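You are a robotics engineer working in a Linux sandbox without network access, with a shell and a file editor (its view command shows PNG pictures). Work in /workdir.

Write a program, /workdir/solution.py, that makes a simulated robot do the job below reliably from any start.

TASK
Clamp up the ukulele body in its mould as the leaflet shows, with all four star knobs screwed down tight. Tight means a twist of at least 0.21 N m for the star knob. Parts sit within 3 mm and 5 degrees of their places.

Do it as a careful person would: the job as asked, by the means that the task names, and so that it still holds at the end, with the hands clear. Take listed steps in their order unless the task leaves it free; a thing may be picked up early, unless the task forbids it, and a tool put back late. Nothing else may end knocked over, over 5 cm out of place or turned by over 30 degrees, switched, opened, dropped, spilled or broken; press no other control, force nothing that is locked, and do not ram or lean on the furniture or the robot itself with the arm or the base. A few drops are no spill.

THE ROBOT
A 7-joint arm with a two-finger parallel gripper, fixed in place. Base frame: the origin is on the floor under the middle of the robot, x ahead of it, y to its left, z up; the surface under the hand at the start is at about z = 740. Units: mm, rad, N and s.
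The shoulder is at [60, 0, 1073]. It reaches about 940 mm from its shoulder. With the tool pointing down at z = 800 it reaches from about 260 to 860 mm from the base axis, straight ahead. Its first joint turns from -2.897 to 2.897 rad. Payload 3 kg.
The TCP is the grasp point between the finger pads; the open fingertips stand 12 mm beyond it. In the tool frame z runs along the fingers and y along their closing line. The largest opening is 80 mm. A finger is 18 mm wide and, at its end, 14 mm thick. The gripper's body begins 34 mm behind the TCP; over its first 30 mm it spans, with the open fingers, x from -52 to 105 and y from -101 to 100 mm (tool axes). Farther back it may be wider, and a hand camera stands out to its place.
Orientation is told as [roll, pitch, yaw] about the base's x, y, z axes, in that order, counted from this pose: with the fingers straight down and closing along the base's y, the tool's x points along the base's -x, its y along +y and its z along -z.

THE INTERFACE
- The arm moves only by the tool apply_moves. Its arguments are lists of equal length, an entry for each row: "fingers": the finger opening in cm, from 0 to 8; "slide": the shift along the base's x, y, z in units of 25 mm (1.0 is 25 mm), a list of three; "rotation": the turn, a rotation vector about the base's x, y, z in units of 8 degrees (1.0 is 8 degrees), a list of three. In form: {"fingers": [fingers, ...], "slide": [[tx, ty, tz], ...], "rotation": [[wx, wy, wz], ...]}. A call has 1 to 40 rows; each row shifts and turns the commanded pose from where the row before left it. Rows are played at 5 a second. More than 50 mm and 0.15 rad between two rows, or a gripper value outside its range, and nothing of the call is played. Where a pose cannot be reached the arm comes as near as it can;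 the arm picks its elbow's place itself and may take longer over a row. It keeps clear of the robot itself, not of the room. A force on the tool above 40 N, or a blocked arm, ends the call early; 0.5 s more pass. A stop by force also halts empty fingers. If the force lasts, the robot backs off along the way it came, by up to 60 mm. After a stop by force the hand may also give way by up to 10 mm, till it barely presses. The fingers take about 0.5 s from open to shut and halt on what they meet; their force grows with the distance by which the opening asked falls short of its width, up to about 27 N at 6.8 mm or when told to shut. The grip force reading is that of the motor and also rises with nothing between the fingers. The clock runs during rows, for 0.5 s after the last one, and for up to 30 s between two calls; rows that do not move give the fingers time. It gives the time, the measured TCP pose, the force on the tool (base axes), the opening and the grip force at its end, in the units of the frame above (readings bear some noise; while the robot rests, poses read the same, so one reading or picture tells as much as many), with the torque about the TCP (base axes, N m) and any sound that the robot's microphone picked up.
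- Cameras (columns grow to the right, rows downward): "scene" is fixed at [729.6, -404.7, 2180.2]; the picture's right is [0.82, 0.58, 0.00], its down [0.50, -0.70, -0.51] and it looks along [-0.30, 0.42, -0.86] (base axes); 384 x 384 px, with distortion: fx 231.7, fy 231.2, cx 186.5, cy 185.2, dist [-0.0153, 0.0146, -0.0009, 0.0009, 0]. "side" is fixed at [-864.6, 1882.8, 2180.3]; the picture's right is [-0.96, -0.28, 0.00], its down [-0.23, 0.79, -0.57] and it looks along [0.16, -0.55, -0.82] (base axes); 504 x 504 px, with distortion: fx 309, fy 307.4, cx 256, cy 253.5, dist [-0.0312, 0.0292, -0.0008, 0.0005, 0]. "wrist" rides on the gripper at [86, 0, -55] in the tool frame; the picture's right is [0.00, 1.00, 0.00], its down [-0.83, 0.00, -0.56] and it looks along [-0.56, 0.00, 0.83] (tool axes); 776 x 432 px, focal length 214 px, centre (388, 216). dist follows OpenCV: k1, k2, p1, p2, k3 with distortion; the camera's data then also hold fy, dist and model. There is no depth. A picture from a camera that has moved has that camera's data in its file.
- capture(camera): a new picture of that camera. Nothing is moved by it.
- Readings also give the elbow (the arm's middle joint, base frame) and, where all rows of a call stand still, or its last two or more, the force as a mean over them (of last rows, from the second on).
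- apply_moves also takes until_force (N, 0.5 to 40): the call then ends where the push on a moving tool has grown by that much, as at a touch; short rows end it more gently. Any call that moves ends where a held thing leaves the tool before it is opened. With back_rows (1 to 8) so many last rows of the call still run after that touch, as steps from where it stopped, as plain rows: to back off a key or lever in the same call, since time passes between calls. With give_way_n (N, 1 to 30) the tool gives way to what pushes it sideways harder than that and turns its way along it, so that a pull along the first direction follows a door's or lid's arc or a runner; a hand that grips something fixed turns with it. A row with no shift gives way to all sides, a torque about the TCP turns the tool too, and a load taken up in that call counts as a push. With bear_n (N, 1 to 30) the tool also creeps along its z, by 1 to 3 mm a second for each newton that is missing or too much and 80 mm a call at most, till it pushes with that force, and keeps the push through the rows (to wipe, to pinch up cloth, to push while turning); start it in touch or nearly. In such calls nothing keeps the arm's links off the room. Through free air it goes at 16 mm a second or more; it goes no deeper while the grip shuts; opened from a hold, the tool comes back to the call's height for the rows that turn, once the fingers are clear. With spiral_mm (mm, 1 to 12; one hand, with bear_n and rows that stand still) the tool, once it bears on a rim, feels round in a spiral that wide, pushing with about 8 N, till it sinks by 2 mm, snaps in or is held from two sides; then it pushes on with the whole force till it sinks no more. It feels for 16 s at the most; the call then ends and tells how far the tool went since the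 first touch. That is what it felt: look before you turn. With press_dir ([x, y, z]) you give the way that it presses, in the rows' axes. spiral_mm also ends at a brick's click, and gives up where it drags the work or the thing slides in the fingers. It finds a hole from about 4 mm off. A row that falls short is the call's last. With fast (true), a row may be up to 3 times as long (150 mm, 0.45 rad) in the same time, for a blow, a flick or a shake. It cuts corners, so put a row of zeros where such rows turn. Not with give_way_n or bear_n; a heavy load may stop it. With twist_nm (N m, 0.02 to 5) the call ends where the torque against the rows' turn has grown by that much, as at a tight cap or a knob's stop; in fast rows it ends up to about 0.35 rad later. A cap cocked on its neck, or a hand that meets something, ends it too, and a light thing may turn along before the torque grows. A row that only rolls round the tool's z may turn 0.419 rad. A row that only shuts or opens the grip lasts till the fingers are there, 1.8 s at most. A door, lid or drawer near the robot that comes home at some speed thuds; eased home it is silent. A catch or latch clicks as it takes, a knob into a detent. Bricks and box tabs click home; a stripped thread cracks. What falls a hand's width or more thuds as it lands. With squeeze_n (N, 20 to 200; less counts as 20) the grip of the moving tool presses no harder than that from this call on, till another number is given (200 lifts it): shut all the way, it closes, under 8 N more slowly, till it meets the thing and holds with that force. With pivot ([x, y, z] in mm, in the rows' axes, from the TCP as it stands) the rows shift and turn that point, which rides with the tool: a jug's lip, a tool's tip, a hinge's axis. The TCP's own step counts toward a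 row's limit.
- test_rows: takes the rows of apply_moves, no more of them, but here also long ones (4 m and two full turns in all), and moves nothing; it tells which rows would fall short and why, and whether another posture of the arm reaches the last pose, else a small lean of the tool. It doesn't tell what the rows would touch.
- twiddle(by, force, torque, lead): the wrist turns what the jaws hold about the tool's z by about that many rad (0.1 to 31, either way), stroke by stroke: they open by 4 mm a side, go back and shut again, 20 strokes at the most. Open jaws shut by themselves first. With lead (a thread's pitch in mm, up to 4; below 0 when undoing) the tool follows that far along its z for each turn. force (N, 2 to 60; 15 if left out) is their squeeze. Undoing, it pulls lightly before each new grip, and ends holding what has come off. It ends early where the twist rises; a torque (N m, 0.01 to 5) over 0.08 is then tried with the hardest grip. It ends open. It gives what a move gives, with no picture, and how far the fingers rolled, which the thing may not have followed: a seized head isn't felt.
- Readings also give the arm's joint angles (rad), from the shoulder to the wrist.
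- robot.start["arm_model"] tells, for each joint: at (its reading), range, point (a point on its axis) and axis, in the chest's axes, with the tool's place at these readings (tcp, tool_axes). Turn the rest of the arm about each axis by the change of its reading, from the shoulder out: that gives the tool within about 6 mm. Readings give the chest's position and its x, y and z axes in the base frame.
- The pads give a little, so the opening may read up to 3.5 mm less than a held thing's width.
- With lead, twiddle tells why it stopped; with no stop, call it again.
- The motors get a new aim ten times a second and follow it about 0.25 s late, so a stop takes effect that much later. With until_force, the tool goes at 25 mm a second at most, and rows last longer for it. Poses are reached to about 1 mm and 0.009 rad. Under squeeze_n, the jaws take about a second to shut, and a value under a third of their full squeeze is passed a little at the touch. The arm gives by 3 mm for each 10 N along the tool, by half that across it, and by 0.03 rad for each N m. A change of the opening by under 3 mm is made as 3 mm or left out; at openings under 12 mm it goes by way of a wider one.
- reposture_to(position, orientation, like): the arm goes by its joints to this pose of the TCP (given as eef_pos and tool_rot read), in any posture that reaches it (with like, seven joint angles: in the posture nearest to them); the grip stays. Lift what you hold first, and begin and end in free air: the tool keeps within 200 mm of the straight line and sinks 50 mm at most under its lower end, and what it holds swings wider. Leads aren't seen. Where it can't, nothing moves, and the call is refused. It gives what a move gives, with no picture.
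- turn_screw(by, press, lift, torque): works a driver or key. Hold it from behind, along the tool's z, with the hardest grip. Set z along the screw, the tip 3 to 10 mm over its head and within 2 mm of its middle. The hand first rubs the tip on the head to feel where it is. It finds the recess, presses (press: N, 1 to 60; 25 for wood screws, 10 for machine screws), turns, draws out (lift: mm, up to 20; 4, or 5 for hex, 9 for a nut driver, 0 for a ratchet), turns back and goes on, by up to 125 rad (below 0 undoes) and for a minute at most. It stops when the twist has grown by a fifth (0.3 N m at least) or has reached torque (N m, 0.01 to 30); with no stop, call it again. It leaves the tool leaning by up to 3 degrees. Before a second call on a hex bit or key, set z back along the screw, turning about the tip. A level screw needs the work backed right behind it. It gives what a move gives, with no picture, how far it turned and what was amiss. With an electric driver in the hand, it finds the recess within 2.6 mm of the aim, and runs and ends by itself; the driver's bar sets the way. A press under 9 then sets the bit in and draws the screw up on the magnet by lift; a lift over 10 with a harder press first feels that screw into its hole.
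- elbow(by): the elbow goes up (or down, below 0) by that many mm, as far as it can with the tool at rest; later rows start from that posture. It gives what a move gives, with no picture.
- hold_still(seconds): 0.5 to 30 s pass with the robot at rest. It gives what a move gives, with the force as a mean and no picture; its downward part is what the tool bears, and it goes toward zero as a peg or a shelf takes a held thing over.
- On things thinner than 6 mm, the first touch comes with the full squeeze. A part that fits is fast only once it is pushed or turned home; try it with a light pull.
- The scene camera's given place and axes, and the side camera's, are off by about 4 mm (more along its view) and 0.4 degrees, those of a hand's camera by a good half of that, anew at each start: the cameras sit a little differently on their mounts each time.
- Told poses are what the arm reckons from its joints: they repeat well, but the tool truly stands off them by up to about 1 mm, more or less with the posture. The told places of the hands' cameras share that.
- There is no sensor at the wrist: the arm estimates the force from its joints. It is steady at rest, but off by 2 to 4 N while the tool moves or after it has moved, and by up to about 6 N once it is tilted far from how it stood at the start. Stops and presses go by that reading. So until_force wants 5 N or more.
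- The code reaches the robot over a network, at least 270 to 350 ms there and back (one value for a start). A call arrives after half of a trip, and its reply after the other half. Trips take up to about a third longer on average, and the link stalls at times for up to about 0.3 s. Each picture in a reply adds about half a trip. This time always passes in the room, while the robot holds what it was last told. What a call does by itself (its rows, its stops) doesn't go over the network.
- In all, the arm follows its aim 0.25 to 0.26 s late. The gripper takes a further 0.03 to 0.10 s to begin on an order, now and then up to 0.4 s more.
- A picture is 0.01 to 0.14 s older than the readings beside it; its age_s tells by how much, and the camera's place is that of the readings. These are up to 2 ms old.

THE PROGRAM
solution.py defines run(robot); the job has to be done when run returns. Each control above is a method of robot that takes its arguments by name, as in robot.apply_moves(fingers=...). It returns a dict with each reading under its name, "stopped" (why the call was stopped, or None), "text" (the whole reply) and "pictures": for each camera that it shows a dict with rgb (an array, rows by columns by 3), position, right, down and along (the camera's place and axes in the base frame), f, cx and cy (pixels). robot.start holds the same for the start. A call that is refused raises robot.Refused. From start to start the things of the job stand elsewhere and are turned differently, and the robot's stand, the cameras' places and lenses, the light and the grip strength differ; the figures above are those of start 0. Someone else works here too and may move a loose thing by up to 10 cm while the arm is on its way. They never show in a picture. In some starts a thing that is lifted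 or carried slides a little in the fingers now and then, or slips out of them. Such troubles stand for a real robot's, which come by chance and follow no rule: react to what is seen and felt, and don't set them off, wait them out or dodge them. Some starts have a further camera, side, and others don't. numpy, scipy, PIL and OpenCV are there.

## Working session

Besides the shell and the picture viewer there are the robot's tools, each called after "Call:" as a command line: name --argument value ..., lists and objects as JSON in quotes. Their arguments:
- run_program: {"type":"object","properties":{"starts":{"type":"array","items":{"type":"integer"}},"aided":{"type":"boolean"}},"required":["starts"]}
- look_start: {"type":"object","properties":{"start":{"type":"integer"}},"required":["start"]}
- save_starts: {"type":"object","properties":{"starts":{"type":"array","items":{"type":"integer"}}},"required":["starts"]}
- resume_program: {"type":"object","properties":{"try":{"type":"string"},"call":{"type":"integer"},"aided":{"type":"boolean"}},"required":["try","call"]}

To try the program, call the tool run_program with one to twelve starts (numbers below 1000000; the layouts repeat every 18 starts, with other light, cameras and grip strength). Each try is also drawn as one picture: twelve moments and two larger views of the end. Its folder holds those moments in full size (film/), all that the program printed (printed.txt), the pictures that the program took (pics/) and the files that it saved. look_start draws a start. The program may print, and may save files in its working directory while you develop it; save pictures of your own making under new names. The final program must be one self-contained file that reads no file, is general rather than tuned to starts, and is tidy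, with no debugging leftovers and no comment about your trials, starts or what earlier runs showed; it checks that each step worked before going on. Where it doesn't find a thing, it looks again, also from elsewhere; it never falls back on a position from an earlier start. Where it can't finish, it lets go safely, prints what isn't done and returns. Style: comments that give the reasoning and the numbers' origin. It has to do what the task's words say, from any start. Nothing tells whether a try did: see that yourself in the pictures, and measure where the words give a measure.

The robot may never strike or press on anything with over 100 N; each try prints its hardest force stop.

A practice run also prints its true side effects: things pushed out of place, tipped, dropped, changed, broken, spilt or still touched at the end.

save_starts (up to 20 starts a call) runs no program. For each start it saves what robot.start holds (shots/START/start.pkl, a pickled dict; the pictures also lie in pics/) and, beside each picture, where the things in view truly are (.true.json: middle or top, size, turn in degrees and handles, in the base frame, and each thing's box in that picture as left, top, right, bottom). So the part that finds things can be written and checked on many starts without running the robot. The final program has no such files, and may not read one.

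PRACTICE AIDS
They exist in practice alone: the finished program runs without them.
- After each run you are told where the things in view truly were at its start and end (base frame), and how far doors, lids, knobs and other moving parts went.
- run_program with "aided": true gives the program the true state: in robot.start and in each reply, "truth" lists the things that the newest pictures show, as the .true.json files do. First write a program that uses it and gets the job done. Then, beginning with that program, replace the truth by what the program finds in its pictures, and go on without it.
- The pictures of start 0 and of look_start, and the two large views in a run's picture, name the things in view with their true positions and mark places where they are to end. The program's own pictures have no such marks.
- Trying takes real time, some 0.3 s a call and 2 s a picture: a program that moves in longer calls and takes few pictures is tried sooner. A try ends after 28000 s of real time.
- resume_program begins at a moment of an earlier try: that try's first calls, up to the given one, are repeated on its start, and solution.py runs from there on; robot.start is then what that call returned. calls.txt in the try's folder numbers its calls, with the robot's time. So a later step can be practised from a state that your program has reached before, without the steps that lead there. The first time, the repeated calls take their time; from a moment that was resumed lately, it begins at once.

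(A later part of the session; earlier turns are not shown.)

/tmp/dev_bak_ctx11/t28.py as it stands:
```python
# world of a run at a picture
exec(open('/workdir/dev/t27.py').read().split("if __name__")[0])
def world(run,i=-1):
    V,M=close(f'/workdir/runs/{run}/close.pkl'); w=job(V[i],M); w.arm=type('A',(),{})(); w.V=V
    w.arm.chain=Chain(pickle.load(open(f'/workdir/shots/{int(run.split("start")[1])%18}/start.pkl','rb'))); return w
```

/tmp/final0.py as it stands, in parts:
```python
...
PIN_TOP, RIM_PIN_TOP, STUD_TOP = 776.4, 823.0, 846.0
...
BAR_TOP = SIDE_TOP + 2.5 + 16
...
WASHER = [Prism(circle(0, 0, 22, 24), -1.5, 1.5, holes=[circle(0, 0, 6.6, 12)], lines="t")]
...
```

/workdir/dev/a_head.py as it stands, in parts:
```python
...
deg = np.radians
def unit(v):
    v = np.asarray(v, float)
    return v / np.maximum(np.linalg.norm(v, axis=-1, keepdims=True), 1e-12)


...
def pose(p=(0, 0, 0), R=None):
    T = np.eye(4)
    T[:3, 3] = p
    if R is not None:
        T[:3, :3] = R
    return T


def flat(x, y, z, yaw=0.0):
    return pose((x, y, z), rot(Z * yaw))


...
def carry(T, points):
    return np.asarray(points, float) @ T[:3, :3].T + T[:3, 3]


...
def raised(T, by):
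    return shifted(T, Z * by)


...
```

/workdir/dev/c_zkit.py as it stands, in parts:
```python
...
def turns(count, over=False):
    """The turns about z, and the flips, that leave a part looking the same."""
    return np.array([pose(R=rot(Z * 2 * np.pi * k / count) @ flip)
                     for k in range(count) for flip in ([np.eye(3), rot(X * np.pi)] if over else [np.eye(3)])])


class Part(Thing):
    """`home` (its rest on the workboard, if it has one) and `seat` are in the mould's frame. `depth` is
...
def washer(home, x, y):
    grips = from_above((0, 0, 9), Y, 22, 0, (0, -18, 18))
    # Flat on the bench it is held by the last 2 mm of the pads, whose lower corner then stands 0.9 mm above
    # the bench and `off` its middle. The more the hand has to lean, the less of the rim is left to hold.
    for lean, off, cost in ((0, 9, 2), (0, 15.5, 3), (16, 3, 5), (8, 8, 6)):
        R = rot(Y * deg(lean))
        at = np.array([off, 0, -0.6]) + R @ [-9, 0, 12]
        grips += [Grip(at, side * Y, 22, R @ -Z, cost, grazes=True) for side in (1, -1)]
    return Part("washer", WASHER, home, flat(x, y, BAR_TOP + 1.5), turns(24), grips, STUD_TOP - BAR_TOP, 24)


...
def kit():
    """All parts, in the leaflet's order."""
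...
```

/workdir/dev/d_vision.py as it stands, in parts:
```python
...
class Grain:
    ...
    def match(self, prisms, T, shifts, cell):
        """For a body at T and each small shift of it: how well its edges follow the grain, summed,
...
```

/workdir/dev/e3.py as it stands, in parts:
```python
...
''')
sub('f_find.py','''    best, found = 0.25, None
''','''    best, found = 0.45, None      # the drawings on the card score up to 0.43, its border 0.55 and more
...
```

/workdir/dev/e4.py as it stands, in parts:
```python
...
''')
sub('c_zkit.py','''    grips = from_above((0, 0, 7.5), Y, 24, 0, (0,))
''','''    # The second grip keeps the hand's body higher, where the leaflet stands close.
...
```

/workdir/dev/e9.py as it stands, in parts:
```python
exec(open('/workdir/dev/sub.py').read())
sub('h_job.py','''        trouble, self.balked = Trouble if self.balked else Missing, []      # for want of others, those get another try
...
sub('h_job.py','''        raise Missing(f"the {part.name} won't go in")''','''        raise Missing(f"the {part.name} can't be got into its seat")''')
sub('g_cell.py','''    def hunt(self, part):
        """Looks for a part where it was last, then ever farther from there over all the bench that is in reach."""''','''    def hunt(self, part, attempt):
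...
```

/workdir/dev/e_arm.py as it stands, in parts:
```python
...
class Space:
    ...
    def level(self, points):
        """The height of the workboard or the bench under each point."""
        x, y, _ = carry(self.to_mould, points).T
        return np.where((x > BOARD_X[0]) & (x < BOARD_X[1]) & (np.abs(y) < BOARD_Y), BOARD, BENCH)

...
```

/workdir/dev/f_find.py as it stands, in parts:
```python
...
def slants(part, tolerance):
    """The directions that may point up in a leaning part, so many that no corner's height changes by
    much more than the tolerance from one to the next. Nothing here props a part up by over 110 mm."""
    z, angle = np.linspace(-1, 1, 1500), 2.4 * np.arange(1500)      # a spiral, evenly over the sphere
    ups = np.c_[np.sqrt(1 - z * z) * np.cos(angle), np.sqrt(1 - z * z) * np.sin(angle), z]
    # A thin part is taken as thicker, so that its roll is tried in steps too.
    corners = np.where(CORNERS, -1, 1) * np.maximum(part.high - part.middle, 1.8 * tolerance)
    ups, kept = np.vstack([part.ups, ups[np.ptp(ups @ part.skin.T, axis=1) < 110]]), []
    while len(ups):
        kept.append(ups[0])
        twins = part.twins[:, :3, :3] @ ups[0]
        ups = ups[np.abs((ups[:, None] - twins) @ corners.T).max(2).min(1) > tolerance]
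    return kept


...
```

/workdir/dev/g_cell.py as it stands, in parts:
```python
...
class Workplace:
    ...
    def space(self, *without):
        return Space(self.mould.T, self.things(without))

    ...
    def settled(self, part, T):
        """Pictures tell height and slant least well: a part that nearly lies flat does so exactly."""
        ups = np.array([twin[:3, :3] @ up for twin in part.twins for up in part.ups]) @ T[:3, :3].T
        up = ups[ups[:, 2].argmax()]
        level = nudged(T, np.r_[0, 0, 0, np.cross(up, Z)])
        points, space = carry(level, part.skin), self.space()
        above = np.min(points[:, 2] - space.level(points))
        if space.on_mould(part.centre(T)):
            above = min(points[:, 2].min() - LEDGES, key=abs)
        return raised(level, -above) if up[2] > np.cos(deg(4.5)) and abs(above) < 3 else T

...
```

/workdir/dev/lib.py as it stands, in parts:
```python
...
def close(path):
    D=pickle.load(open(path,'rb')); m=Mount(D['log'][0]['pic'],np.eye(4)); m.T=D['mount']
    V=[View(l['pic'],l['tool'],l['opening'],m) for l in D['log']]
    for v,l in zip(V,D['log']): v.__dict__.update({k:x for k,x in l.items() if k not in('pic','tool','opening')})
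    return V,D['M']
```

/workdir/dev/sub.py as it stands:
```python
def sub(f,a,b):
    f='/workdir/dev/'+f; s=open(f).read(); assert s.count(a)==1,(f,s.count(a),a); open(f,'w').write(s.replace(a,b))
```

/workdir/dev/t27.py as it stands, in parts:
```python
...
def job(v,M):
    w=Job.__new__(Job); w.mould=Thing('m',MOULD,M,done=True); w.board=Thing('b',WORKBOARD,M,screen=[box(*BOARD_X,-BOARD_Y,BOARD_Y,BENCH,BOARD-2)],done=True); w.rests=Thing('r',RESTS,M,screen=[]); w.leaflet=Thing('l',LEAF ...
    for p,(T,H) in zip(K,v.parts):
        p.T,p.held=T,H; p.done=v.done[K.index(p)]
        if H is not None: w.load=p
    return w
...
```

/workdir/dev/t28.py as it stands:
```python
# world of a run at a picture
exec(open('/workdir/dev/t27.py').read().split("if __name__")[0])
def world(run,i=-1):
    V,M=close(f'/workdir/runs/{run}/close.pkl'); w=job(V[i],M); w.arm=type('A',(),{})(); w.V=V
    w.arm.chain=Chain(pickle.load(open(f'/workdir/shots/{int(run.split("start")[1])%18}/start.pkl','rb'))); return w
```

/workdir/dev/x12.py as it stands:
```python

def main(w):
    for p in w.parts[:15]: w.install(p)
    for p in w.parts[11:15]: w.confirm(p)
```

```bash
cd /workdir; python3 - <<'P'
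exec(open('/workdir/dev/sub.py').read())
sub('c_zkit.py','''    return Part("washer", WASHER, home, flat(x, y, BAR_TOP + 1.5), turns(24), grips, STUD_TOP - BAR_TOP, 24)''','''    return Part("washer", WASHER, home, flat(x, y, BAR_TOP + 1.5), turns(24, True), grips, STUD_TOP - BAR_TOP, 24)''')
sub('g_cell.py','''        """Pictures tell height and slant least well: a part that nearly lies flat does so exactly."""''','''        """Pictures tell height and slant least well, the more so the smaller a part is.
        One that nearly lies flat does so exactly."""''')
sub('g_cell.py','''        return raised(level, -above) if up[2] > np.cos(deg(4.5)) and abs(above) < 3 else T''','''        return raised(level, -above) if up[2] > np.cos(max(deg(4.5), 2.2 / part.radius)) and abs(above) < 3.5 else T''')
P
grep -n "WASHER" dev/[a-w]_*.py | cut -c1-170; cat dev/mkstate.py; python3 dev/mkstate.py 045_start142 84 14; dev/build.sh dev/x4.py dev/xs.py dev/x12.py
```

```text
dev/c_parts.py:66:WASHER = [Prism(circle(0, 0, 22, 24), -1.5, 1.5, holes=[circle(0, 0, 6.6, 12)], lines="t")]
dev/c_parts.py:88:WASHER_HOMES = [flat(-58 + 70 * k, 382, 764.2) for k in range(4)]
dev/c_parts.py:93:         + [Prism(circle(*T[:2, 3], 10), BOARD, 762.7, lines="t") for T in WASHER_HOMES])
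dev/c_zkit.py:169:    return Part("washer", WASHER, home, flat(x, y, BAR_TOP + 1.5), turns(24, True), grips, STUD_TOP - BAR_TOP, 24)
dev/c_zkit.py:190:            + [washer(home, *stud) for home, stud in zip(WASHER_HOMES, STUDS)] + [knob(*stud) for stud in STUDS])
dev/g_cell.py:216:        found = [self.mould.T @ part.home] if part.shape is WASHER else []      # on its post it is easier to take
dev/h_job.py:44:        if part.shape is WASHER:      # the fingers hide its width, so its distance can't be seen and is kept
dev/h_job.py:49:            if part.shape is WASHER:
dev/h_job.py:55:            edge_on = part.shape in (WASHER, SOUNDBOARD) and abs(carry(inv(T), view.eye)[2]) < 18
dev/h_job.py:224:                short = max(under - 0.3, 2) if part.shape is WASHER else THREAD + 1 if part.shape is KNOB else 0.5
# usage: mkstate.py run picture# ndone [call] -> dev/xs.py
exec(open('/workdir/dev/lib.py').read())
import base64,zlib
run=sys.argv[1]; D=pickle.load(open(f'/workdir/runs/{run}/close.pkl','rb')); l=D['log'][int(sys.argv[2])-1]; n=int(sys.argv[3])
st=pickle.load(open(f"/workdir/shots/{int(run.split('start')[1].split('_')[0])%18}/start.pkl",'rb'))
st={k:v for k,v in st.items() if k in('arm_model','chest position','chest axes','pictures')}
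p=dict(st['pictures']['wrist']); p['rgb']=np.full((8,8,3),100,np.uint8); st['pictures']={'wrist':p}
S=dict(start=st,mount=D['mount'],M=D['M'],leaflet=l['leaflet'],parts=l['parts'],done=[k<n for k in range(19)],call=l.get('call') or int(sys.argv[4]))
open('/workdir/dev/xs.py','w').write(f"\nSTATE={base64.b64encode(zlib.compress(pickle.dumps(S))).decode()!r}\n"); print('call',S['call'])
call 370
```

```bash
cd /workdir; python3 - <<'P'
exec(open('/workdir/dev/sub.py').read())
sub('f_find.py','''    z, angle = np.linspace(-1, 1, 1500), 2.4 * np.arange(1500)      # a spiral, evenly over the sphere''','''    z, angle = np.linspace(1, -1, 1500), 2.4 * np.arange(1500)      # a spiral, evenly down the sphere''')
P
dev/build.sh dev/x4.py dev/xs.py dev/x12.py; python3 - <<'P'
exec(open('/workdir/dev/lib.py').read())
for p in kit()[::]:
    s=np.array(slants(p,2*np.clip(p.radius/12,3.5,9))); print(p.name,len(s),s[:,2].min().round(2),round(p.radius,1))
P
```

```text
bent side 50 -1.0 126.5
bent side 48 -1.0 126.5
neck block 43 0.0 34.5
tail block 38 -0.01 31.1
waist spreader 46 0.0 50.2
long brace 37 0.0 80.5
short brace 49 -0.2 50.4
medium brace 47 0.0 57.8
soundboard 62 -0.99 168.5
clamp bar 26 -0.12 117.9
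clamp bar 26 -0.12 117.9
washer 5 0.15 15.4
washer 5 0.15 15.4
washer 5 0.15 15.4
washer 5 0.15 15.4
star knob 17 -1.0 22.0
star knob 17 -1.0 22.0
star knob 17 -1.0 22.0
star knob 17 -1.0 22.0
```

Call:
resume_program --try "045_start142" --call 370

```text
start 142: the program ran to its end; ended at 1844 s after 416 calls; force stops 0; side effects: none; picture: runs/050_start142/film.png
truly, at the start (base frame, mm): bent side middle [477.0, -272.0, 778.0], turned -180.0 degrees; bent side middle [477.0, -158.0, 778.0], turned -180.0 degrees; neck block middle [637.0, -133.0, 778.0], turned 67.0 degrees; tail block middle [732.0, -325.0, 765.0], turned 101.0 degrees; waist spreader middle [707.0, -122.0, 765.0], turned 155.0 degrees; medium brace middle [625.0, -358.0, 766.0], turned -90.0 degrees; short brace middle [625.0, -275.0, 766.0], turned 0.0 degrees; long brace middle [445.0, -358.0, 766.0], turned -90.0 degrees; soundboard middle [510.0, 338.0, 768.0], turned 0.0 degrees; clamp bar middle [635.0, 70.0, 787.0], turned 0.0 degrees; clamp bar middle [687.0, 70.0, 787.0], turned 0.0 degrees; thick washer middle [420.0, 452.0, 764.0], turned -90.0 degrees; thick washer middle [490.0, 452.0, 764.0], turned -90.0 degrees; thick washer middle [560.0, 452.0, 764.0], turned -90.0 degrees; thick washer middle [630.0, 452.0, 764.0], turned -90.0 degrees; star knob middle [347.0, 459.0, 762.0], turned 61.0 degrees
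truly, at the end (base frame, mm): bent side middle [521.0, 70.0, 787.0], turned -90.0 degrees; bent side middle [435.0, 70.0, 787.0], turned -90.0 degrees; soundboard middle [478.0, 69.0, 813.0], turned -90.0 degrees; clamp bar middle [478.0, 127.0, 822.0], turned -90.0 degrees; clamp bar middle [479.0, -4.0, 822.0], turned -90.0 degrees; thick washer middle [581.0, 125.0, 832.0], turned 119.0 degrees; thick washer middle [580.0, -4.0, 832.0], turned 100.0 degrees; star knob middle [347.0, 459.0, 762.0], turned 61.0 degrees; body mould middle [478.0, 70.0, 800.0], turned -90.0 degrees; mould workboard middle [525.0, 70.0, 759.0], turned -90.0 degrees
truly, parts that move: care kit box right side turns from 90 (shut) to 0 (open) degrees: 0 at the start, 0 to 0 on the way, 0 at the end
        ~~~~^^^
  File "solution.py", line 2270, in main
    for p in w.parts[:15]: w.install(p)
                           ~~~~~~~~~^^^
  File "solution.py", line 2075, in install
    raise Stuck(f"the {part.name} can't be got into its seat")
<run_path>.Stuck: the washer can't be got into its seat
```

```bash
cd /workdir; cut -c1-190 runs/050_start142/log.txt | grep -v "guesses\|hunt\|hop" | head -90
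```

```text
[3 c379 13s] closer look [  -9.09 -201.01  754.2 ]
[5 c385 23s] closer look [ -69.09 -200.99  754.2 ]
[7 c391 32s] closer look [  50.92 -181.03  754.2 ]
[9 c397 40s] found washer 0.89 at [  79.  -155.9  767.1] up [ 0.64 -0.74  0.21] x [ 0.75 -0.13  0.64]
[9 c397 44s] ends []
[9 c397 45s] TROUBLE can't get a grip on the washer 80.0 [  41.78 -171.63  874.3 ] 78, 2.412, 0.204, 0.691, 0.532] | elbow: [192.1, -22.2, 1370.9] | chest position: [0.1, 0.0, 1072.9] | ches
[12 c406 54s] closer look [   3.96 -135.89  826.9 ]
[14 c412 61s] found washer 0.74 at [  5.2 -99.3 824.8] up [0.88 0.48 0.07] x [-0.48 -0.04  0.88]
[14 c412 68s] ends []
[14 c412 69s] TROUBLE can't get a grip on the washer 80.0 [  13.99 -144.02  892.5 ] .112, 2.506, 0.093, 0.721, 0.3] | elbow: [157.0, -15.8, 1383.9] | chest position: [0.1, 0.0, 1072.9] | che
[17 c421 82s] closer look [ -79.86 -124.3   810.2 ]
[19 c427 90s] found washer 0.78 at [ -58.8 -100.3  844.7] up [0.84 0.5  0.2 ] x [-0.53 -0.1   0.84]
[19 c427 99s] plan washer stops anyhow cost 5.89 grip [-0.07 -0.07 -0.01] [ 0.62 -0.77 -0.16] tilt [36.   42.44]
[20 c430 106s]   refit washer [-0.42 -1.2   0.01  0.01 -0.   -0.53] 0.14
[20 c430 106s] TROUBLE the washer isn't where it was 30.4 [-56.08 -70.69 884.9 ] 4, 2.691, -0.803, 0.888, -0.801] | elbow: [126.0, 16.0, 1393.2] | chest position: [0.1, 0.0, 1072.9] | chest 
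[23 c439 117s] closer look [ -83.85 -125.26  810.2 ]
[25 c445 124s] found washer 0.78 at [ -93.  -148.9  812.4] up [0.87 0.48 0.1 ] x [0.48 0.09 0.87]
[25 c445 133s] plan washer stops anyhow cost 6.62 grip [3.45 2.78 3.94] [-0.45  0.86 -0.23] tilt [36.   49.26]
[26 c450 139s]   refit washer [-0.46 -1.89 -1.1   0.    0.    0.15] 0.3
[26 c450 139s] TROUBLE the washer isn't where it was 30.4 [-100.82 -181.28  858.3 ] 7, 2.752, 0.855, 0.836, -2.608] | elbow: [126.0, -40.0, 1390.0] | chest position: [0.1, 0.0, 1072.9] | che
[29 c461 151s] closer look [ -83.02 -123.91  810.2 ]
[31 c467 158s] found washer 0.8 at [ -93.2 -147.7  822.8] up [0.87 0.48 0.12] x [0.48 0.11 0.87]
[31 c467 169s] plan washer stops anyhow cost 5.84 grip [-0.08 -0.09  0.02] [-0.45  0.87 -0.23] tilt [36.   48.06]
[32 c472 175s]   refit washer [ 2.78  0.43  1.64 -0.   -0.   -0.49] 0.33
[32 c472 175s] TROUBLE the washer isn't where it was 30.4 [ -99.42 -176.18  863.4 ] 2, 2.759, 0.848, 0.841, -2.583] | elbow: [121.0, -36.1, 1392.1] | chest position: [0.1, 0.0, 1072.9] | che
[35 c481 183s] closer look [ -83.21 -127.73  810.2 ]
[37 c489 189s] found washer 0.73 at [ -86.  -128.3  807.4] up [0.85 0.51 0.1 ] x [-0.04  0.52  0.85]
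[37 c489 194s] ends []
[37 c489 195s] TROUBLE can't get a grip on the washer 80.0 [ -71.81 -134.09  877.  ] .262, 2.775, 0.075, 0.639, 0.024] | elbow: [106.1, 1.8, 1396.1] | chest position: [0.1, 0.0, 1072.9] | ch
[40 c498 204s] closer look [ -81.04 -123.35  810.2 ]
[42 c504 209s] found washer 0.74 at [ -92.5 -149.3  810. ] up [0.87 0.48 0.11] x [0.49 0.09 0.87]
[42 c504 215s] plan washer stops anyhow cost 7.12 grip [3.39 2.84 3.95] [-0.33  0.88 -0.36] tilt [36.   49.06]
[43 c509 219s]   refit washer [-2.82 -2.27 -0.58  0.    0.    0.43] 0.47
[43 c509 219s] TROUBLE the washer isn't where it was 29.9 [-100.72 -180.88  855.2 ] 7, 2.752, 0.867, 0.827, -2.445] | elbow: [129.0, -41.9, 1390.0] | chest position: [0.1, 0.0, 1072.9] | che
[46 c518 226s] closer look [ -82.54 -124.27  810.2 ]
[48 c526 232s] closer look [ -41.53 -110.29  816.4 ]
[50 c532 238s] closer look [  17.47 -109.31  826.9 ]
[52 c538 243s] found washer 0.76 at [  21.1 -107.2  826. ] up [0.87 0.48 0.11] x [-0.1   0.49  0.87]
[52 c538 249s] ends []
[52 c538 250s] TROUBLE can't get a grip on the washer 79.6 [  27.1  -117.42  892.3 ] 61, 2.473, 0.077, 0.735, 0.309] | elbow: [165.1, -14.1, 1382.2] | chest position: [0.1, 0.0, 1072.9] | ch
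[55 c547 259s] closer look [ -78.89 -122.16  810.2 ]
[57 c553 264s] closer look [ 16.14 -40.19 816.4 ]
[59 c559 269s] found washer 0.78 at [ 15.8 -29.4 806.8] up [0.88 0.48 0.01] x [-0.33  0.34  0.88]
[59 c559 277s] ends []
[59 c559 278s] TROUBLE can't get a grip on the washer 79.6 [ 29.23 -42.02 882.5 ]  0.112, 2.464, 0.0, 0.724, 0.089] | elbow: [174.9, 2.9, 1379.0] | chest position: [0.1, 0.0, 1072.9] | chest
[62 c568 287s] closer look [ -74.2 -114.4  810.2]
[64 c574 294s] closer look [ 18.82 -38.43 816.4 ]
[66 c580 300s] found washer 0.82 at [ 20.7 -28.7 824.8] up [0.87 0.48 0.12] x [-0.34  0.36  0.87]
[66 c580 308s] ends []
[66 c580 309s] TROUBLE can't get a grip on the washer 79.6 [ 27.52 -47.82 883.  ] .126, 2.492, 0.122, 0.686, 0.559] | elbow: [169.8, 0.0, 1379.9] | chest position: [0.1, 0.0, 1072.9] | chest
[69 c589 319s] closer look [ -69.36 -113.67  826.9 ]
[71 c595 327s] closer look [  7.67 -29.69 816.4 ]
[73 c601 333s] found washer 0.76 at [ 20.7 -41.6 811.1] up [0.85 0.5  0.19] x [-0.2   0.49  0.85]
[73 c601 341s] ends []
[73 c601 343s] TROUBLE can't get a grip on the washer 79.6 [ 20.23 -35.52 882.6 ] .103, 2.499, 0.066, 0.705, 0.316] | elbow: [168.1, 4.9, 1381.0] | chest position: [0.1, 0.0, 1072.9] | chest
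[76 c610 353s] closer look [ -74.36 -121.53  810.2 ]
[78 c616 360s] closer look [ 11.67 -30.56 816.4 ]
[80 c622 366s] found washer 0.82 at [ 22.8 -44.  821.2] up [0.86 0.47 0.19] x [-0.18  0.48  0.86]
[80 c622 375s] ends []
[80 c622 376s] TROUBLE can't get a grip on the washer 79.6 [ 25.03 -33.02 882.2 ]  0.089, 2.478, 0.01, 0.717, 0.08] | elbow: [171.7, 6.0, 1379.8] | chest position: [0.1, 0.0, 1072.9] | chest
[83 c631 386s] closer look [ -77.2  -118.97  810.2 ]
[85 c637 392s] found washer 0.76 at [ -85.8 -149.   809.4] up [0.87 0.48 0.13] x [0.48 0.12 0.87]
[85 c637 398s] plan washer stops anyhow cost 7.21 grip [3.32 2.77 4.06] [ 0.32 -0.88  0.35] tilt [36.   47.67]
[86 c640 402s]   refit washer [-4.47 -1.35 -0.04  0.1  -0.01 -2.56] 0.41
[86 c640 402s] TROUBLE the washer isn't where it was 29.9 [ -93.12 -181.78  854.7 ] 57, 2.728, 0.862, 0.833, 0.707] | elbow: [134.9, -44.0, 1387.9] | chest position: [0.1, 0.0, 1072.9] | che
[89 c649 411s] closer look [ -85.8  -124.02  810.2 ]
[91 c655 417s] found washer 0.8 at [-101.9 -147.   825.2] up [ 0.58 -0.8   0.13] x [-0.81  0.08  0.58]
[91 c655 425s] plan washer stops anyhow cost 5.97 grip [-0.    0.06 -0.03] [ 0.81  0.54 -0.23] tilt [36.   47.49]
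[92 c660 431s]   refit washer [ 0.    1.97  0.6   0.   -0.   -0.21] 0.24
[92 c660 431s] TROUBLE the washer isn't where it was 29.7 [-109.42 -175.67  865.4 ] 5, 2.787, 0.852, 0.846, -2.602] | elbow: [111.9, -31.1, 1394.0] | chest position: [0.1, 0.0, 1072.9] | che
[95 c669 439s] closer look [ -86.89 -126.97  810.2 ]
[97 c677 447s] closer look [ -42.88 -107.99  816.4 ]
[99 c683 453s] found washer 0.84 at [-45.6 -97.9 843.3] up [0.86 0.5  0.03] x [-0.5   0.    0.86]
[99 c683 460s] plan washer stops anyhow cost 5.85 grip [ 4.26  2.31 -3.39] [ 0.5  -0.86  0.02] tilt [36.   55.56]
[100 c686 464s]   refit washer [ 0.59  2.94  1.9  -0.    0.   -0.04] 0.32
[100 c686 464s] TROUBLE the washer isn't where it was 30.4 [ -48.01 -130.8   888.7 ] 8, 2.653, 0.792, 0.901, -2.494] | elbow: [129.2, -30.2, 1391.0] | chest position: [0.1, 0.0, 1072.9] | ch
[103 c695 474s] closer look [ -80.61 -122.89  810.2 ]
[105 c701 480s] found washer 0.83 at [ -77.1 -149.1  812.6] up [ 0.52 -0.85  0.11] x [-0.85  0.06  0.52]
[105 c701 487s] plan washer stops anyhow cost 6.38 grip [ 2.96 -3.34  3.93] [ 0.85  0.48 -0.23] tilt [36.   48.74]
[106 c706 493s]   refit washer [-0.98  0.72  0.58  0.    0.   -0.12] 0.34
[106 c706 493s] TROUBLE the washer isn't where it was 30.4 [ -84.32 -181.58  857.5 ] 01, 2.71, 0.864, 0.834, -2.595] | elbow: [136.1, -43.9, 1388.1] | chest position: [0.1, 0.0, 1072.9] | ch
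[109 c715 502s] closer look [ -82.04 -124.14  810.2 ]
[111 c723 509s] found washer 0.77 at [ -98.9 -147.   825.6] up [0.89 0.44 0.13] x [0.44 0.11 0.89]
[111 c723 517s] plan washer stops anyhow cost 6.06 grip [-0.09 -0.06  0.01] [-0.41  0.88 -0.23] tilt [36.   47.92]
[112 c728 522s]   refit washer [-2.23 -2.01  0.83 -0.    0.   -1.77] 0.39
[112 c728 522s] TROUBLE the washer isn't where it was 29.9 [-106.02 -175.78  866.4 ] 7, 2.779, 0.841, 0.848, -2.585] | elbow: [113.0, -31.9, 1393.9] | chest position: [0.1, 0.0, 1072.9] | ch
[115 c737 531s] closer look [ -83.93 -127.03  810.2 ]
[117 c745 538s] found washer 0.77 at [ -86.3 -128.   807.6] up [0.86 0.5  0.11] x [-0.04  0.51  0.86]
[117 c745 543s] ends []
[117 c745 544s] TROUBLE can't get a grip on the washer 79.8 [ -71.41 -132.49  875.3 ] 0.202, 2.782, 0.058, 0.62, 0.044] | elbow: [106.0, 0.1, 1396.1] | chest position: [0.1, 0.0, 1072.9] | c
```

```bash
cd /workdir; head -14 runs/050_start142/log.txt | cut -c1-200; grep -n "found washer" runs/045_start142/log.txt | cut -c1-150 | head; sed -n '/^class Space/,/^class Arm/p' dev/e_arm.py
```

```text
[0 c370 0s] hunt washer 0 [  -0.12 -280.01  752.7 ]
[3 c379 12s] guesses [('wash', 0.1), ('wash', 0.09), ('wash', 0.07), ('wash', 0.07), ('wash', 0.03), ('wash', 0.03), ('wash', -0.05)]
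[3 c379 13s] closer look [  -9.09 -201.01  754.2 ]
[5 c385 21s] guesses [('wash', 0.07), ('wash', 0.05)]
[5 c385 22s] guesses [('wash', 0.32), ('wash', 0.26), ('wash', 0.23), ('wash', 0.23), ('wash', 0.19), ('wash', 0.13), ('wash', 0.12), ('wash', 0.1)]
[5 c385 23s] closer look [ -69.09 -200.99  754.2 ]
[7 c391 31s] guesses [('wash', 0.1), ('wash', 0.05)]
[7 c391 31s] guesses [('wash', 0.43), ('wash', 0.31), ('wash', 0.31), ('wash', 0.26), ('wash', 0.21), ('wash', 0.21), ('wash', 0.2), ('wash', 0.18)]
[7 c391 32s] closer look [  50.92 -181.03  754.2 ]
[9 c397 39s] guesses [('wash', 0.08), ('wash', -0.02)]
[9 c397 40s] guesses [('wash', 0.89), ('wash', 0.86), ('wash', 0.82), ('wash', 0.78), ('wash', 0.49), ('wash', 0.47), ('wash', 0.4), ('wash', 0.36)]
[9 c397 40s] found washer 0.89 at [  79.  -155.9  767.1] up [ 0.64 -0.74  0.21] x [ 0.75 -0.13  0.64]
[9 c397 44s] ends []
[9 c397 45s] TROUBLE can't get a grip on the washer 80.0 [  41.78 -171.63  874.3 ] 78, 2.412, 0.204, 0.691, 0.532] | elbow: [192.1, -22.2, 1370.9] | chest position: [0.1, 0.0, 1072.9] | chest axes: [[
185:[84 c370 1130s] found washer 0.92 at [ 25.9 162.8 754.2] up [-0. -0.  1.] x [ 1.  0. -0.]
190:[87 c379 1148s] found washer 0.95 at [ 26.2 163.3 754.2] up [-0. -0.  1.] x [ 1.  0. -0.]
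195:[90 c388 1167s] found washer 0.9 at [ 26.3 163.3 754.2] up [-0.  0.  1.] x [ 1.    0.01 -0.  ]
200:[93 c397 1187s] found washer 0.95 at [ 26.1 163.4 754.2] up [-0. -0.  1.] x [ 1.   -0.02 -0.  ]
205:[96 c406 1204s] found washer 0.95 at [ 26.1 163.1 754.2] up [-0.  0.  1.] x [ 1.   -0.03 -0.  ]
210:[99 c415 1223s] found washer 0.95 at [ 26.3 163.2 754.2] up [-0.  0.  1.] x [ 1.   -0.03 -0.  ]
215:[102 c424 1242s] found washer 0.95 at [ 26.1 163.4 754.2] up [-0. -0.  1.] x [ 1.   -0.03 -0.  ]
220:[105 c433 1261s] found washer 0.95 at [ 26.3 163.4 754.2] up [ 0. -0.  1.] x [ 1.   -0.04  0.  ]
225:[108 c442 1278s] found washer 0.95 at [ 26.3 163.6 754.2] up [-0.  0.  1.] x [ 0.97  0.26 -0.  ]
230:[111 c451 1296s] found washer 0.95 at [ 26.3 163.2 754.2] up [-0. -0.  1.] x [ 0.97  0.25 -0.  ]
class Space:
    """What stands around, for telling how near the robot comes to it."""
    ROOMY = 20.0      # larger clearances aren't told apart

    def __init__(self, mould, things):
        self.to_mould = inv(mould)
        self.cloud = np.vstack([np.zeros((0, 3))] + [carry(t.T, t.skin) for t in things])
        self.columns = np.vstack([self.cloud.T, np.ones(len(self.cloud))]).astype(np.float32, order="C")

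    def level(self, points):
        """The height of the workboard or the bench under each point."""
        x, y, _ = carry(self.to_mould, points).T
        return np.where((x > BOARD_X[0]) & (x < BOARD_X[1]) & (np.abs(y) < BOARD_Y), BOARD, BENCH)

    def on_mould(self, points):
        return np.all(np.abs(carry(self.to_mould, points)[..., :2]) < MOULD[0].high[:2], -1)

    def ground(self, points):
        """The bench beyond the work isn't surveyed, so it is taken to be piled with things: low ones
        at the two ends, tall ones along the wall."""
        x, y, _ = carry(self.to_mould, points).T
        return self.level(points) + np.max([70 * (y < -550), 20 * (y > 610), 80 * (x > 440), 220 * (x > 540)], 0)

    def sunk(self, thing, T):
        """How deep a thing at T would stick in the bench, or the other things in its first prism."""
        points, depth = carry(T, thing.skin), thing.shape[0].depths(carry(inv(T), self.cloud))
        # A point just over the workboard's edge may belong to a thing that leans on it.
        under = np.min([self.level(points + step) for step in 2.5 * np.vstack([np.eye(3)[:2], -np.eye(3)[:2]])], 0)
        return max(np.max(under - points[:, 2]), 2 * depth.max(initial=0))

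    def over_ground(self, poses, boxes):
        """How far the boxes stay above the ground, for each of these poses."""
        corners = np.where(CORNERS[:, None], boxes[:, 0:6:2], boxes[:, 1:6:2]).reshape(-1, 3)
        points = (corners @ poses[:, :3, :3].transpose(0, 2, 1) + poses[:, None, :3, 3]).reshape(-1, 3)
        return np.min((points[:, 2] - self.ground(points)).reshape(len(poses), -1) - np.tile(boxes[:, 6], 8), 1)

    def boxes_clear(self, T, boxes):
        clear = self.over_ground(T[None], boxes)[0]
        if clear < 0:
            return clear
        local = inv(T)[:3].astype(np.float32) @ self.columns
        reach = boxes[:, 6:] + self.ROOMY
        low, high = np.float32([(boxes[:, 0:6:2] - reach).min(0), (boxes[:, 1:6:2] + reach).max(0)])[..., None]
        return min(clear, self.ROOMY, nearest(local[:, np.all((local > low) & (local < high), 0)].T, boxes))

    def balls_clear(self, balls):
        under = balls[:, 2] - balls[:, 3]
        high = self.cloud[self.columns[2] > under.min() - self.ROOMY]
        away = cdist(high, balls[:, :3]) - balls[:, 3]
        return min(np.min(under - self.ground(balls[:, :3])), np.min(away, initial=self.ROOMY))

    def hand_clear(self, tool, opening):
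        return self.boxes_clear(tool, hand_boxes(opening))

    def thing_clear(self, thing, T):
        return self.boxes_clear(T, np.r_[np.c_[thing.low, thing.high].ravel(), 0][None])


def between(A, B, pace=35.0, spin=0.0):
    """Poses from A (left out) to B, a row apart. The turn about the vertical is made apart from
    the rest, so that a `spin` of a whole turn can send it the other way round."""
    turn = B[:3, :3] @ A[:3, :3].T
    yaw = np.arctan2(turn[1, 0] - turn[0, 1], turn[0, 0] + turn[1, 1])
    lean, way = rotvec(rot(-Z * yaw) @ turn), B[:3, 3] - A[:3, 3]
    yaw -= spin * np.sign(yaw)
    rows = int(max(np.linalg.norm(way), 250 * (abs(yaw) + np.linalg.norm(lean))) / pace) + 1
    return [pose(A[:3, 3] + t * way, rot(Z * yaw * t) @ rot(lean * t) @ A[:3, :3])
            for t in np.arange(1, rows + 1) / rows]


class Arm:
```

```bash
cd /workdir; cat dev/d_vision.py; cat dev/v4.py; cat dev/t27.py | head -30
```

```text
# ----------------------------------------------------------------------------
# Seeing: shapes are fitted to the edges in the hand camera's pictures
# ----------------------------------------------------------------------------
def lookup(image, pixels):
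    """The image's values at any array of pixels; zero outside it."""
    listed = np.reshape(pixels, (-1, 2))
    # remap takes maps of limited size, so the points are folded into rows.
    folded = np.zeros((len(listed) // 1024 + 1, 1024, 2), np.float32)
    folded.reshape(-1, 2)[:len(listed)] = listed
    values = cv2.remap(np.ascontiguousarray(image), folded, None, cv2.INTER_LINEAR)
    return values.reshape((-1,) + image.shape[2:])[:len(listed)].reshape(np.shape(pixels)[:-1] + image.shape[2:])


class Mount:
    """The camera's pose on the tool. It starts as told and is then calibrated."""

    def __init__(self, picture, tool):
        axes = squared(np.c_[picture["right"], picture["down"], picture["along"]])
        self.T = inv(tool) @ pose(picture["position"], axes)


class View:
    """A picture of the hand's camera, placed by the tool's reading: the camera's own told place
    is off by a further millimetre or two in the room's frame."""

    def __init__(self, picture, tool, opening, mount):
        self.rgb = np.asarray(picture["rgb"])
        image = self.rgb.astype(np.float32)
        # Brightness and grain differ between cameras: scale to one mean, smooth lightly.
        self.image = cv2.GaussianBlur(image * (110.0 / image.mean()), (0, 0), 0.6)
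        self.f, self.centre = picture["f"], np.array([picture["cx"], picture["cy"]])
        self.tool, self.opening, self.mount = tool, opening, mount

    @property
    def camera(self):
        return self.tool @ self.mount.T

    @property
    def eye(self):
        return self.camera[:3, 3]

    def project(self, points):
        c = carry(inv(self.camera), points)
        return self.centre + self.f * c[..., :2] / np.maximum(c[..., 2:], 1.0)

    def rays(self, pixels):
        xy = (np.asarray(pixels, float) - self.centre) / self.f
        return unit(np.concatenate([xy, np.ones_like(xy[..., :1])], -1)) @ self.camera[:3, :3].T

    def inside(self, pixels, margin=4):
        size = np.array(self.rgb.shape[1::-1])
        return np.all((pixels > margin) & (pixels < size - 1 - margin), -1)

    def hand(self):
        return [(hand_shadow(self.opening), self.tool @ HAND_SHADOW_FRAME)]

    def clear_of(self, bodies):
        """A mask of the pixels that show none of these bodies."""
        rows, columns = self.rgb.shape[:2]
        pixels = np.stack(np.meshgrid(np.arange(2, columns, 4), np.arange(2, rows, 4)), -1)
        hidden = hidden_by(bodies, self.eye + 1000 * self.rays(pixels.reshape(-1, 2)), self.eye)
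        mask = (~hidden).reshape(pixels.shape[:2]).astype(np.uint8)
        return cv2.erode(cv2.resize(mask, (columns, rows), interpolation=cv2.INTER_NEAREST),
                         np.ones((7, 7)), borderValue=0)


class Edges:
    """The visible edge points of a body in a view, with their normals in the picture."""

    def __init__(self, view, prisms, T, others=(), spacing=3.0, in_frame=True):
        eye = carry(inv(T), view.eye)
        parts = [prism.edges(eye, spacing) for prism in prisms]
        rows = np.vstack(parts)
        owner = np.repeat(np.arange(len(parts)), [len(p) for p in parts])
        if in_frame:      # else the picture's border and the hand are left to the caller
            keep = view.inside(view.project(carry(T, rows[:, :3])))
            rows, owner = rows[keep], owner[keep]
        # Sight is tested from just outside the edge, so that its own faces don't hide it.
        probe = rows[:, :3] + 0.15 * rows[:, 6:9] + 0.5 * unit(eye - rows[:, :3])
        bodies = [(prisms, T)] + list(others) + (view.hand() if in_frame else [])
        keep = ~hidden_by(bodies, carry(T, probe), view.eye)
        rows, owner = rows[keep], owner[keep]
        points = carry(T, rows[:, :3])
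        pixels = view.project(points)
        along = view.project(points + rows[:, 3:6] @ T[:3, :3].T) - pixels
        # An edge seen end on has no direction in the picture.
        keep = np.linalg.norm(along, axis=1) > 0.25 * view.f / np.linalg.norm(points - view.eye, axis=1)
        self.view, self.owner, self.rows = view, owner[keep], rows[keep]
        self.local, self.contour = rows[keep, :3], rows[keep, 9] > 0
        self.pixels, self.along = pixels[keep], unit(along[keep])
        normal = self.along[:, ::-1] * [1, -1]
        out = view.project(points[keep] + 0.3 * rows[keep, 6:9] @ T[:3, :3].T) - self.pixels
        self.normal = normal * np.where(np.sum(normal * out, 1) < 0, -1, 1)[:, None]

    def search(self, reach):
        """Finds the colour step nearest to each point, within `reach` pixels of it."""
        s = np.arange(-reach - 1, reach + 1.01, 0.5)
        line = self.pixels[:, None] + s[:, None] * self.normal[:, None]
        profile = sum(lookup(self.view.image, line + k * self.along[:, None]) for k in (-1.5, 0, 1.5)) / 3
        step = np.linalg.norm(profile[:, 2:] - profile[:, :-2], axis=2)
        left, mid, right = step[:, :-2], step[:, 1:-1], step[:, 2:]
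        s = s[2:-2]
        # Beyond some 25 grey levels a stronger step is no likelier to be the right one.
        score = np.tanh(mid / 25) * np.exp(-0.5 * (s / (0.7 * reach)) ** 2) * (mid >= left) * (mid > right)
        k = score.argmax(1)
        i = np.arange(len(k))
        bend = np.minimum(left[i, k] - 2 * mid[i, k] + right[i, k], -1e-6)
        self.offset = s[k] + np.clip(0.25 * (left[i, k] - right[i, k]) / bend, -0.5, 0.5)
        self.strength = np.clip((mid[i, k] - 3) / 12, 0, 1) * (score[i, k] > 0)
        self.found = self.pixels + self.offset[:, None] * self.normal
        return self

    def misfit(self, T):
        """Pixels from each point, with the body at T, to its step; and how that changes
        per mm that the point moves in the room."""
        camera = self.view.camera
        points = carry(T, self.local)
        c = carry(inv(camera), points)
        xy = c[:, :2] / c[:, 2:]
        error = np.sum((self.found - self.view.centre - self.view.f * xy) * self.normal, 1)
        slope = np.c_[self.normal, -np.sum(self.normal * xy, 1)] * self.view.f / c[:, 2:]
        return error, slope @ camera[:3, :3].T, points

    def weights(self, error, reach):
        return self.strength * np.clip(1 - (error / (0.6 + 0.8 * reach)) ** 2, 0, 1) ** 2

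    def agreeing(self):
        return (np.abs(self.offset) < 1.0) & (self.strength > 0.15)


def fit(views, prisms, T, spread, others=(), reaches=(5, 3, 2, 1.5), spacing=2.5, axes=np.eye(3)):
    """Moves a body from T till its edges lie on the pictures' colour steps. `spread` is how far
    it may stray: three shifts along the columns of `axes` and three turns about its middle.
    Returns the pose and the share of its visible edges that the pictures bear out."""
    middle = pose(prisms[0].middle)
    first, basis = T @ middle, np.kron(np.eye(2), axes)
    stiffness = basis @ np.diag(1 / np.maximum(spread, 1e-5) ** 2) @ basis.T
    for reach in reaches:
        seen = [Edges(view, prisms, T, others, spacing).search(reach) for view in views]
        for _ in range(2):
            centred = T @ middle
            H, g = stiffness.copy(), stiffness @ gap(centred, first)
            for edges in seen:
                error, slope, points = edges.misfit(T)
                J = np.c_[slope, np.cross(points - centred[:3, 3], slope)]
                weight = edges.weights(error, reach)
                H += J.T @ (J * weight[:, None])
                g += J.T @ (weight * error)
            T = nudged(centred, np.linalg.solve(H, g)) @ inv(middle)
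    return T, borne_out(views, prisms, T, others, spacing)


def borne_out(views, prisms, T, others=(), spacing=2.5):
    agreeing, total = 0, 5      # a handful of points proves nothing
    for view in views:
        edges = Edges(view, prisms, T, others, spacing).search(2)
        weight = np.where(edges.contour, 1.0, 0.5)
        agreeing, total = agreeing + weight @ edges.agreeing(), total + weight.sum()
    return agreeing / total


def calibrate(views, prisms, T, reaches=(20, 14, 14, 10, 10, 7, 7, 5, 5, 3, 3, 2, 1.5, 1.5)):
    """Fits the camera's mount together with the place of a level body of known height. The views
    must be turned against each other, or a shift of the one can't be told from one of the other."""
    mount, T = views[0].mount, flat(T[0, 3], T[1, 3], 0, yaw_of(T))
    damping = 1 / np.r_[30, 30, 1e-5, 1e-5, 1e-5, 0.1, [5] * 3, [0.01] * 3] ** 2
    for reach in reaches:
        H, g = np.diag(damping), 0
        for view in views:
            edges = Edges(view, prisms, T, spacing=4.0).search(reach)
            error, slope, points = edges.misfit(T)
            R = view.camera[:3, :3]
            J = np.c_[slope, np.cross(points - T[:3, 3], slope), -slope @ R, -np.cross(points - view.eye, slope) @ R]
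            weight = edges.weights(error, reach)
            H += J.T @ (J * weight[:, None])
            g += J.T @ (weight * error)
        step = np.linalg.solve(H, g)
        T, mount.T = nudged(T, step[:6]), mount.T @ pose(step[6:9], rot(step[9:]))
    return T


class Grain:
    """How clearly and in which direction edges run in a view, with the angle doubled so that dark
    to light counts like light to dark. Known bodies are rubbed out: the `standing` ones as a whole,
    and only the edges of the `floor`, on which other things may lie."""

    def __init__(self, view, standing=(), floor=()):
        gx, gy = (cv2.Sobel(view.image, -1, *d) / 4 for d in ((1, 0), (0, 1)))
        field = np.dstack([np.sum(gx * gx - gy * gy, 2), np.sum(2 * gx * gy, 2)])
        field /= np.linalg.norm(field, axis=2, keepdims=True) + 14 ** 2      # half strength at 14 grey levels
        unexplained = view.clear_of(view.hand() + list(standing))
        for k, (prisms, T) in enumerate(floor):
            for pixel in Edges(view, prisms, T, floor[:k] + floor[k + 1:], 1.5).pixels:
                cv2.circle(unexplained, tuple(np.round(pixel).astype(int).tolist()), 2, 0, -1)
        self.view, self.shown = view, unexplained.astype(np.float32)
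        self.field, self.blurs = field * unexplained[..., None], {}

    def blurred(self, sigma):
        sigma = 1.4 ** round(np.log(max(sigma, 0.7)) / np.log(1.4))
        if sigma not in self.blurs:
            field = cv2.GaussianBlur(self.field, (0, 0), sigma) * float(np.hypot(1, sigma / 1.5))
            field /= np.maximum(np.linalg.norm(field, axis=2, keepdims=True), 1)
            self.blurs[sigma] = np.dstack([field, self.shown])
        return self.blurs[sigma]

    def corners(self, points, size):
        """How much the edges within `size` mm of each point run in more than one direction, as those of a
        thing do and those of wood grain or a shadow's border don't; and how much of that patch is in sight."""
        sigma = size * self.view.f / np.median(np.linalg.norm(points - self.view.eye, axis=1))
        strength, field, shown = (lookup(cv2.GaussianBlur(image, (0, 0), sigma), self.view.project(points))
                                  for image in (np.linalg.norm(self.field, axis=2), self.field, self.shown))
        return strength - np.linalg.norm(field, axis=1), shown

    def match(self, prisms, T, shifts, cell):
        """For a body at T and each small shift of it: how well its edges follow the grain, summed,
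        and how many of them are in sight."""
        view = self.view
        edges = Edges(view, prisms, T, spacing=1.5 * cell, in_frame=False)
        points = (carry(inv(view.camera) @ T, edges.local) + (shifts @ view.camera[:3, :3])[:, None]).astype(np.float32)
        pixels = points[..., :2] * (view.f / np.maximum(points[..., 2:], 1)) + view.centre.astype(np.float32)
        depth = np.linalg.norm(carry(T, prisms[0].middle) - view.eye)
        found = lookup(self.blurred(0.45 * cell * view.f / depth), pixels)
        nx, ny = edges.normal.T
        weight = np.where(edges.contour, 1.0, 0.5)      # inner edges show only in some lights
        return (found[..., 0] @ (weight * (nx * nx - ny * ny)) + found[..., 1] @ (weight * 2 * nx * ny),
                found[..., 2] @ weight, weight.sum())


def sweep(grains, prisms, stances, spots, cell, most):
    """Tries a body in each stance (its pose over a spot) on each spot. Returns the best poses,
    none of them within three cells of a better one of the same slant."""
    found = []
    if not len(spots):
        return []
    _, tile = np.unique(np.floor((spots - spots.min(0))[:, :2] / (30 * cell)), axis=0, return_inverse=True)
    for k in range(tile.max() + 1):      # within a tile the same edges are in sight
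        some = spots[tile.ravel() == k]
        centre = some.mean(0)
        near = [g for g in grains if g.view.inside(g.view.project(some + stances[0][:3, :3] @ prisms[0].middle
                                                                  + stances[0][:3, 3])).any()]
        for stance in stances if near else ():
            sums = [g.match(prisms, shifted(stance, centre), some - centre, cell) for g in near]
            total, shown = (sum(s[i] for s in sums) for i in (0, 1))
            score = total / (shown + 0.8 * max(s[2] for s in sums) + 1)
            for _ in range(2):
                best = score.argmax()
                found.append((score[best], shifted(stance, some[best])))
                score[np.linalg.norm(some - some[best], axis=1) < 6 * cell] = 0
    kept = []
    for score, T in sorted(found, key=lambda f: -f[0]):
        if all(np.linalg.norm(T[:3, 3] - K[:3, 3]) > 3 * cell or T[2, :3] @ K[2, :3] < 0.95 for K in kept):
            kept.append(T)
            if len(kept) == most:
                break
    return kept


# usage: v4.py run x,y,z(mould frame) scale idx.. -> v/a.png
exec(open('/workdir/dev/lib.py').read())
V,M=close(f'/workdir/runs/{sys.argv[1]}/close.pkl'); c=carry(M,np.array(eval(sys.argv[2]),float)); s=float(sys.argv[3])
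ims=[show(V[i-1],c,380,300,s,[],text=i,gamma=.8) for i in map(int,sys.argv[4].split(','))]
cv2.imwrite('/workdir/v/a.png',grid(ims,4))
# all in-hand pictures: prior fit vs best alternative
exec(open('/workdir/dev/lib.py').read())
cv2.setNumThreads(1)
def job(v,M):
    w=Job.__new__(Job); w.mould=Thing('m',MOULD,M,done=True); w.board=Thing('b',WORKBOARD,M,screen=[box(*BOARD_X,-BOARD_Y,BOARD_Y,BENCH,BOARD-2)],done=True); w.rests=Thing('r',RESTS,M,screen=[]); w.leaflet=Thing('l',LEAFLET,v.leaflet); w.parts=K; w.load=None; w.balked=[]
    for p,(T,H) in zip(K,v.parts):
        p.T,p.held=T,H; p.done=v.done[K.index(p)]
        if H is not None: w.load=p
    return w
K=kit()
if __name__=='__main__':
  for run in sys.argv[1:]:
    V,M=close(f'/workdir/runs/{run}/close.pkl')
    for i,v in enumerate(V):
        w=job(v,M); part=w.load
        if part is None or part.shape is KNOB: continue
        tool=v.tool; others=w.screens(v,part); T0=tool@part.held
        rated=lambda T: fit([v],part.shape,T,(2,.4,2,.03,.06,.03),others,(6,4,2.5,1.5),1.5,tool[:3,:3])
        T,s=rated(T0); s0=borne_out([v],part.shape,T0,others,1.5)
        if s>=.85: continue
        stances=[pose(R=tool[:3,:3]@rot(Y*deg(a)))@part.held for a in np.arange(-30,30.1,min(120/part.radius,5))]
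        spots=carry(tool,[(x,0,z) for x in range(-8,9,2) for z in range(-6,13,2)])
        G,g=max(map(rated,sweep([Grain(v,[])],part.shape,stances,spots,2,3)),key=lambda f:f[1])
        d=lambda T: np.linalg.norm(Job.strays(part,T,T0),axis=1).max()
        n=lambda T: len(Edges(v,part.shape,T,others,1.5).pixels)
        print(run[:3],run[9:],i+1,part.name[:7],f'prior {s0:.2f} fit {s:.2f} d{d(T):.1f} n{n(T)} | alt {g:.2f} d{d(G):.1f} n{n(G)}','<<<' if g-.03>s else '')
```

```bash
cd /workdir; cat > dev/t60.py <<'P'
exec(open("/workdir/dev/t28.py").read())
import re
run='050_start142'
V,M=close(f'/workdir/runs/{run}/close.pkl')
for l in open(f'/workdir/runs/{run}/log.txt'):
    m=re.match(r'\[(\d+) .*found washer (\S+) at \[(.*?)\] up \[(.*?)\]',l)
    if m:
        i=int(m[1]); at=np.array(m[3].split(),float); up=np.array(m[4].split(),float)
        w=job(V[i-1],M); sp=w.space(); c=carry(M,at); u=M[:3,:3]@unit(up)
        part=w.parts[14]; T=pose(c,Rotation.align_vectors([u],[Z])[0].as_matrix()); pts=carry(T,part.skin)
        print(i,m[2],[round(float(abs(unit(v.eye-c)@u)),2) for v in V[i-2:i]],'float',round(min(cdist(pts,sp.cloud).min(),np.min(pts[:,2]-sp.level(pts))),1))
P
python3 dev/t60.py; grep -n "def skin" -A14 dev/b_shape.py; grep -n "class Thing" -A16 dev/c_parts.py dev/b_shape.py
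```

```text
9 0.89 [0.17, 0.25] float 0.6
14 0.74 [0.17, 0.28] float 1.2
19 0.78 [0.22, 0.41] float 8.9
25 0.78 [0.09, 0.12] float 3.7
31 0.8 [0.11, 0.02] float 14.0
37 0.73 [0.02, 0.19] float 1.6
42 0.74 [0.11, 0.15] float 1.6
52 0.76 [0.04, 0.17] float 1.3
59 0.78 [0.11, 0.37] float 1.3
66 0.82 [0.07, 0.14] float 1.4
73 0.76 [0.04, 0.13] float 1.6
80 0.82 [0.07, 0.23] float 1.4
85 0.76 [0.13, 0.15] float 0.8
91 0.8 [0.01, 0.39] float 16.3
99 0.84 [0.13, 0.39] float 6.4
105 0.83 [0.05, 0.46] float 4.1
111 0.77 [0.15, 0.05] float 16.6
117 0.77 [0.02, 0.19] float 1.5
124 0.76 [0.0, 0.04] float 1.7
129 0.84 [0.05, 0.4] float 11.2
102:    def skin(self, spacing=10.0):
103-        """Points all over the prism, by default closer together than a fingertip is wide."""
104-        xy = np.vstack([self.along_outline(min(spacing, 4))[0], self.a[self.sharp]])
105-        heights = np.linspace(self.z0, self.z1, int((self.z1 - self.z0) / spacing) + 2)
106-        cell = min(spacing, 7)
107-        grid = np.mgrid[self.low[0]:self.high[0]:cell, self.low[1]:self.high[1]:cell].reshape(2, -1).T
108-        layers = [(xy, z) for z in heights] + [(grid[self.covers(grid)], z) for z in (self.z0, self.z1)]
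109-        return np.vstack([np.c_[xy, np.full(len(xy), z)] for xy, z in layers])
110-
111-
112-def box(x0, x1, y0, y1, z0, z1, **more):
113-    return Prism(rectangle(x0, x1, y0, y1), z0, z1, **more)
114-
115-
116-def brick(dx, dy, dz, **more):
dev/b_shape.py:131:class Thing:
dev/b_shape.py-132-    """A shape and the pose at which it was last seen or left (None where that isn't known).
dev/b_shape.py-133-    `screen` is the shape with which it hides other things; it is `done` when it is in its final place."""
dev/b_shape.py-134-
dev/b_shape.py-135-    def __init__(self, name, shape, T=None, screen=None, done=False):
dev/b_shape.py-136-        self.name, self.shape, self.T, self.done = name, shape, T, done
dev/b_shape.py-137-        self.screen = shape if screen is None else screen
dev/b_shape.py-138-        self.skin = np.vstack([prism.skin() for prism in shape])
dev/b_shape.py-139-        self.low, self.high = self.skin.min(0), self.skin.max(0)
dev/b_shape.py-140-
dev/b_shape.py-141-    def bottom(self, T):
dev/b_shape.py-142-        return carry(T, self.skin)[:, 2].min()
dev/b_shape.py-143-
dev/b_shape.py-144-
```

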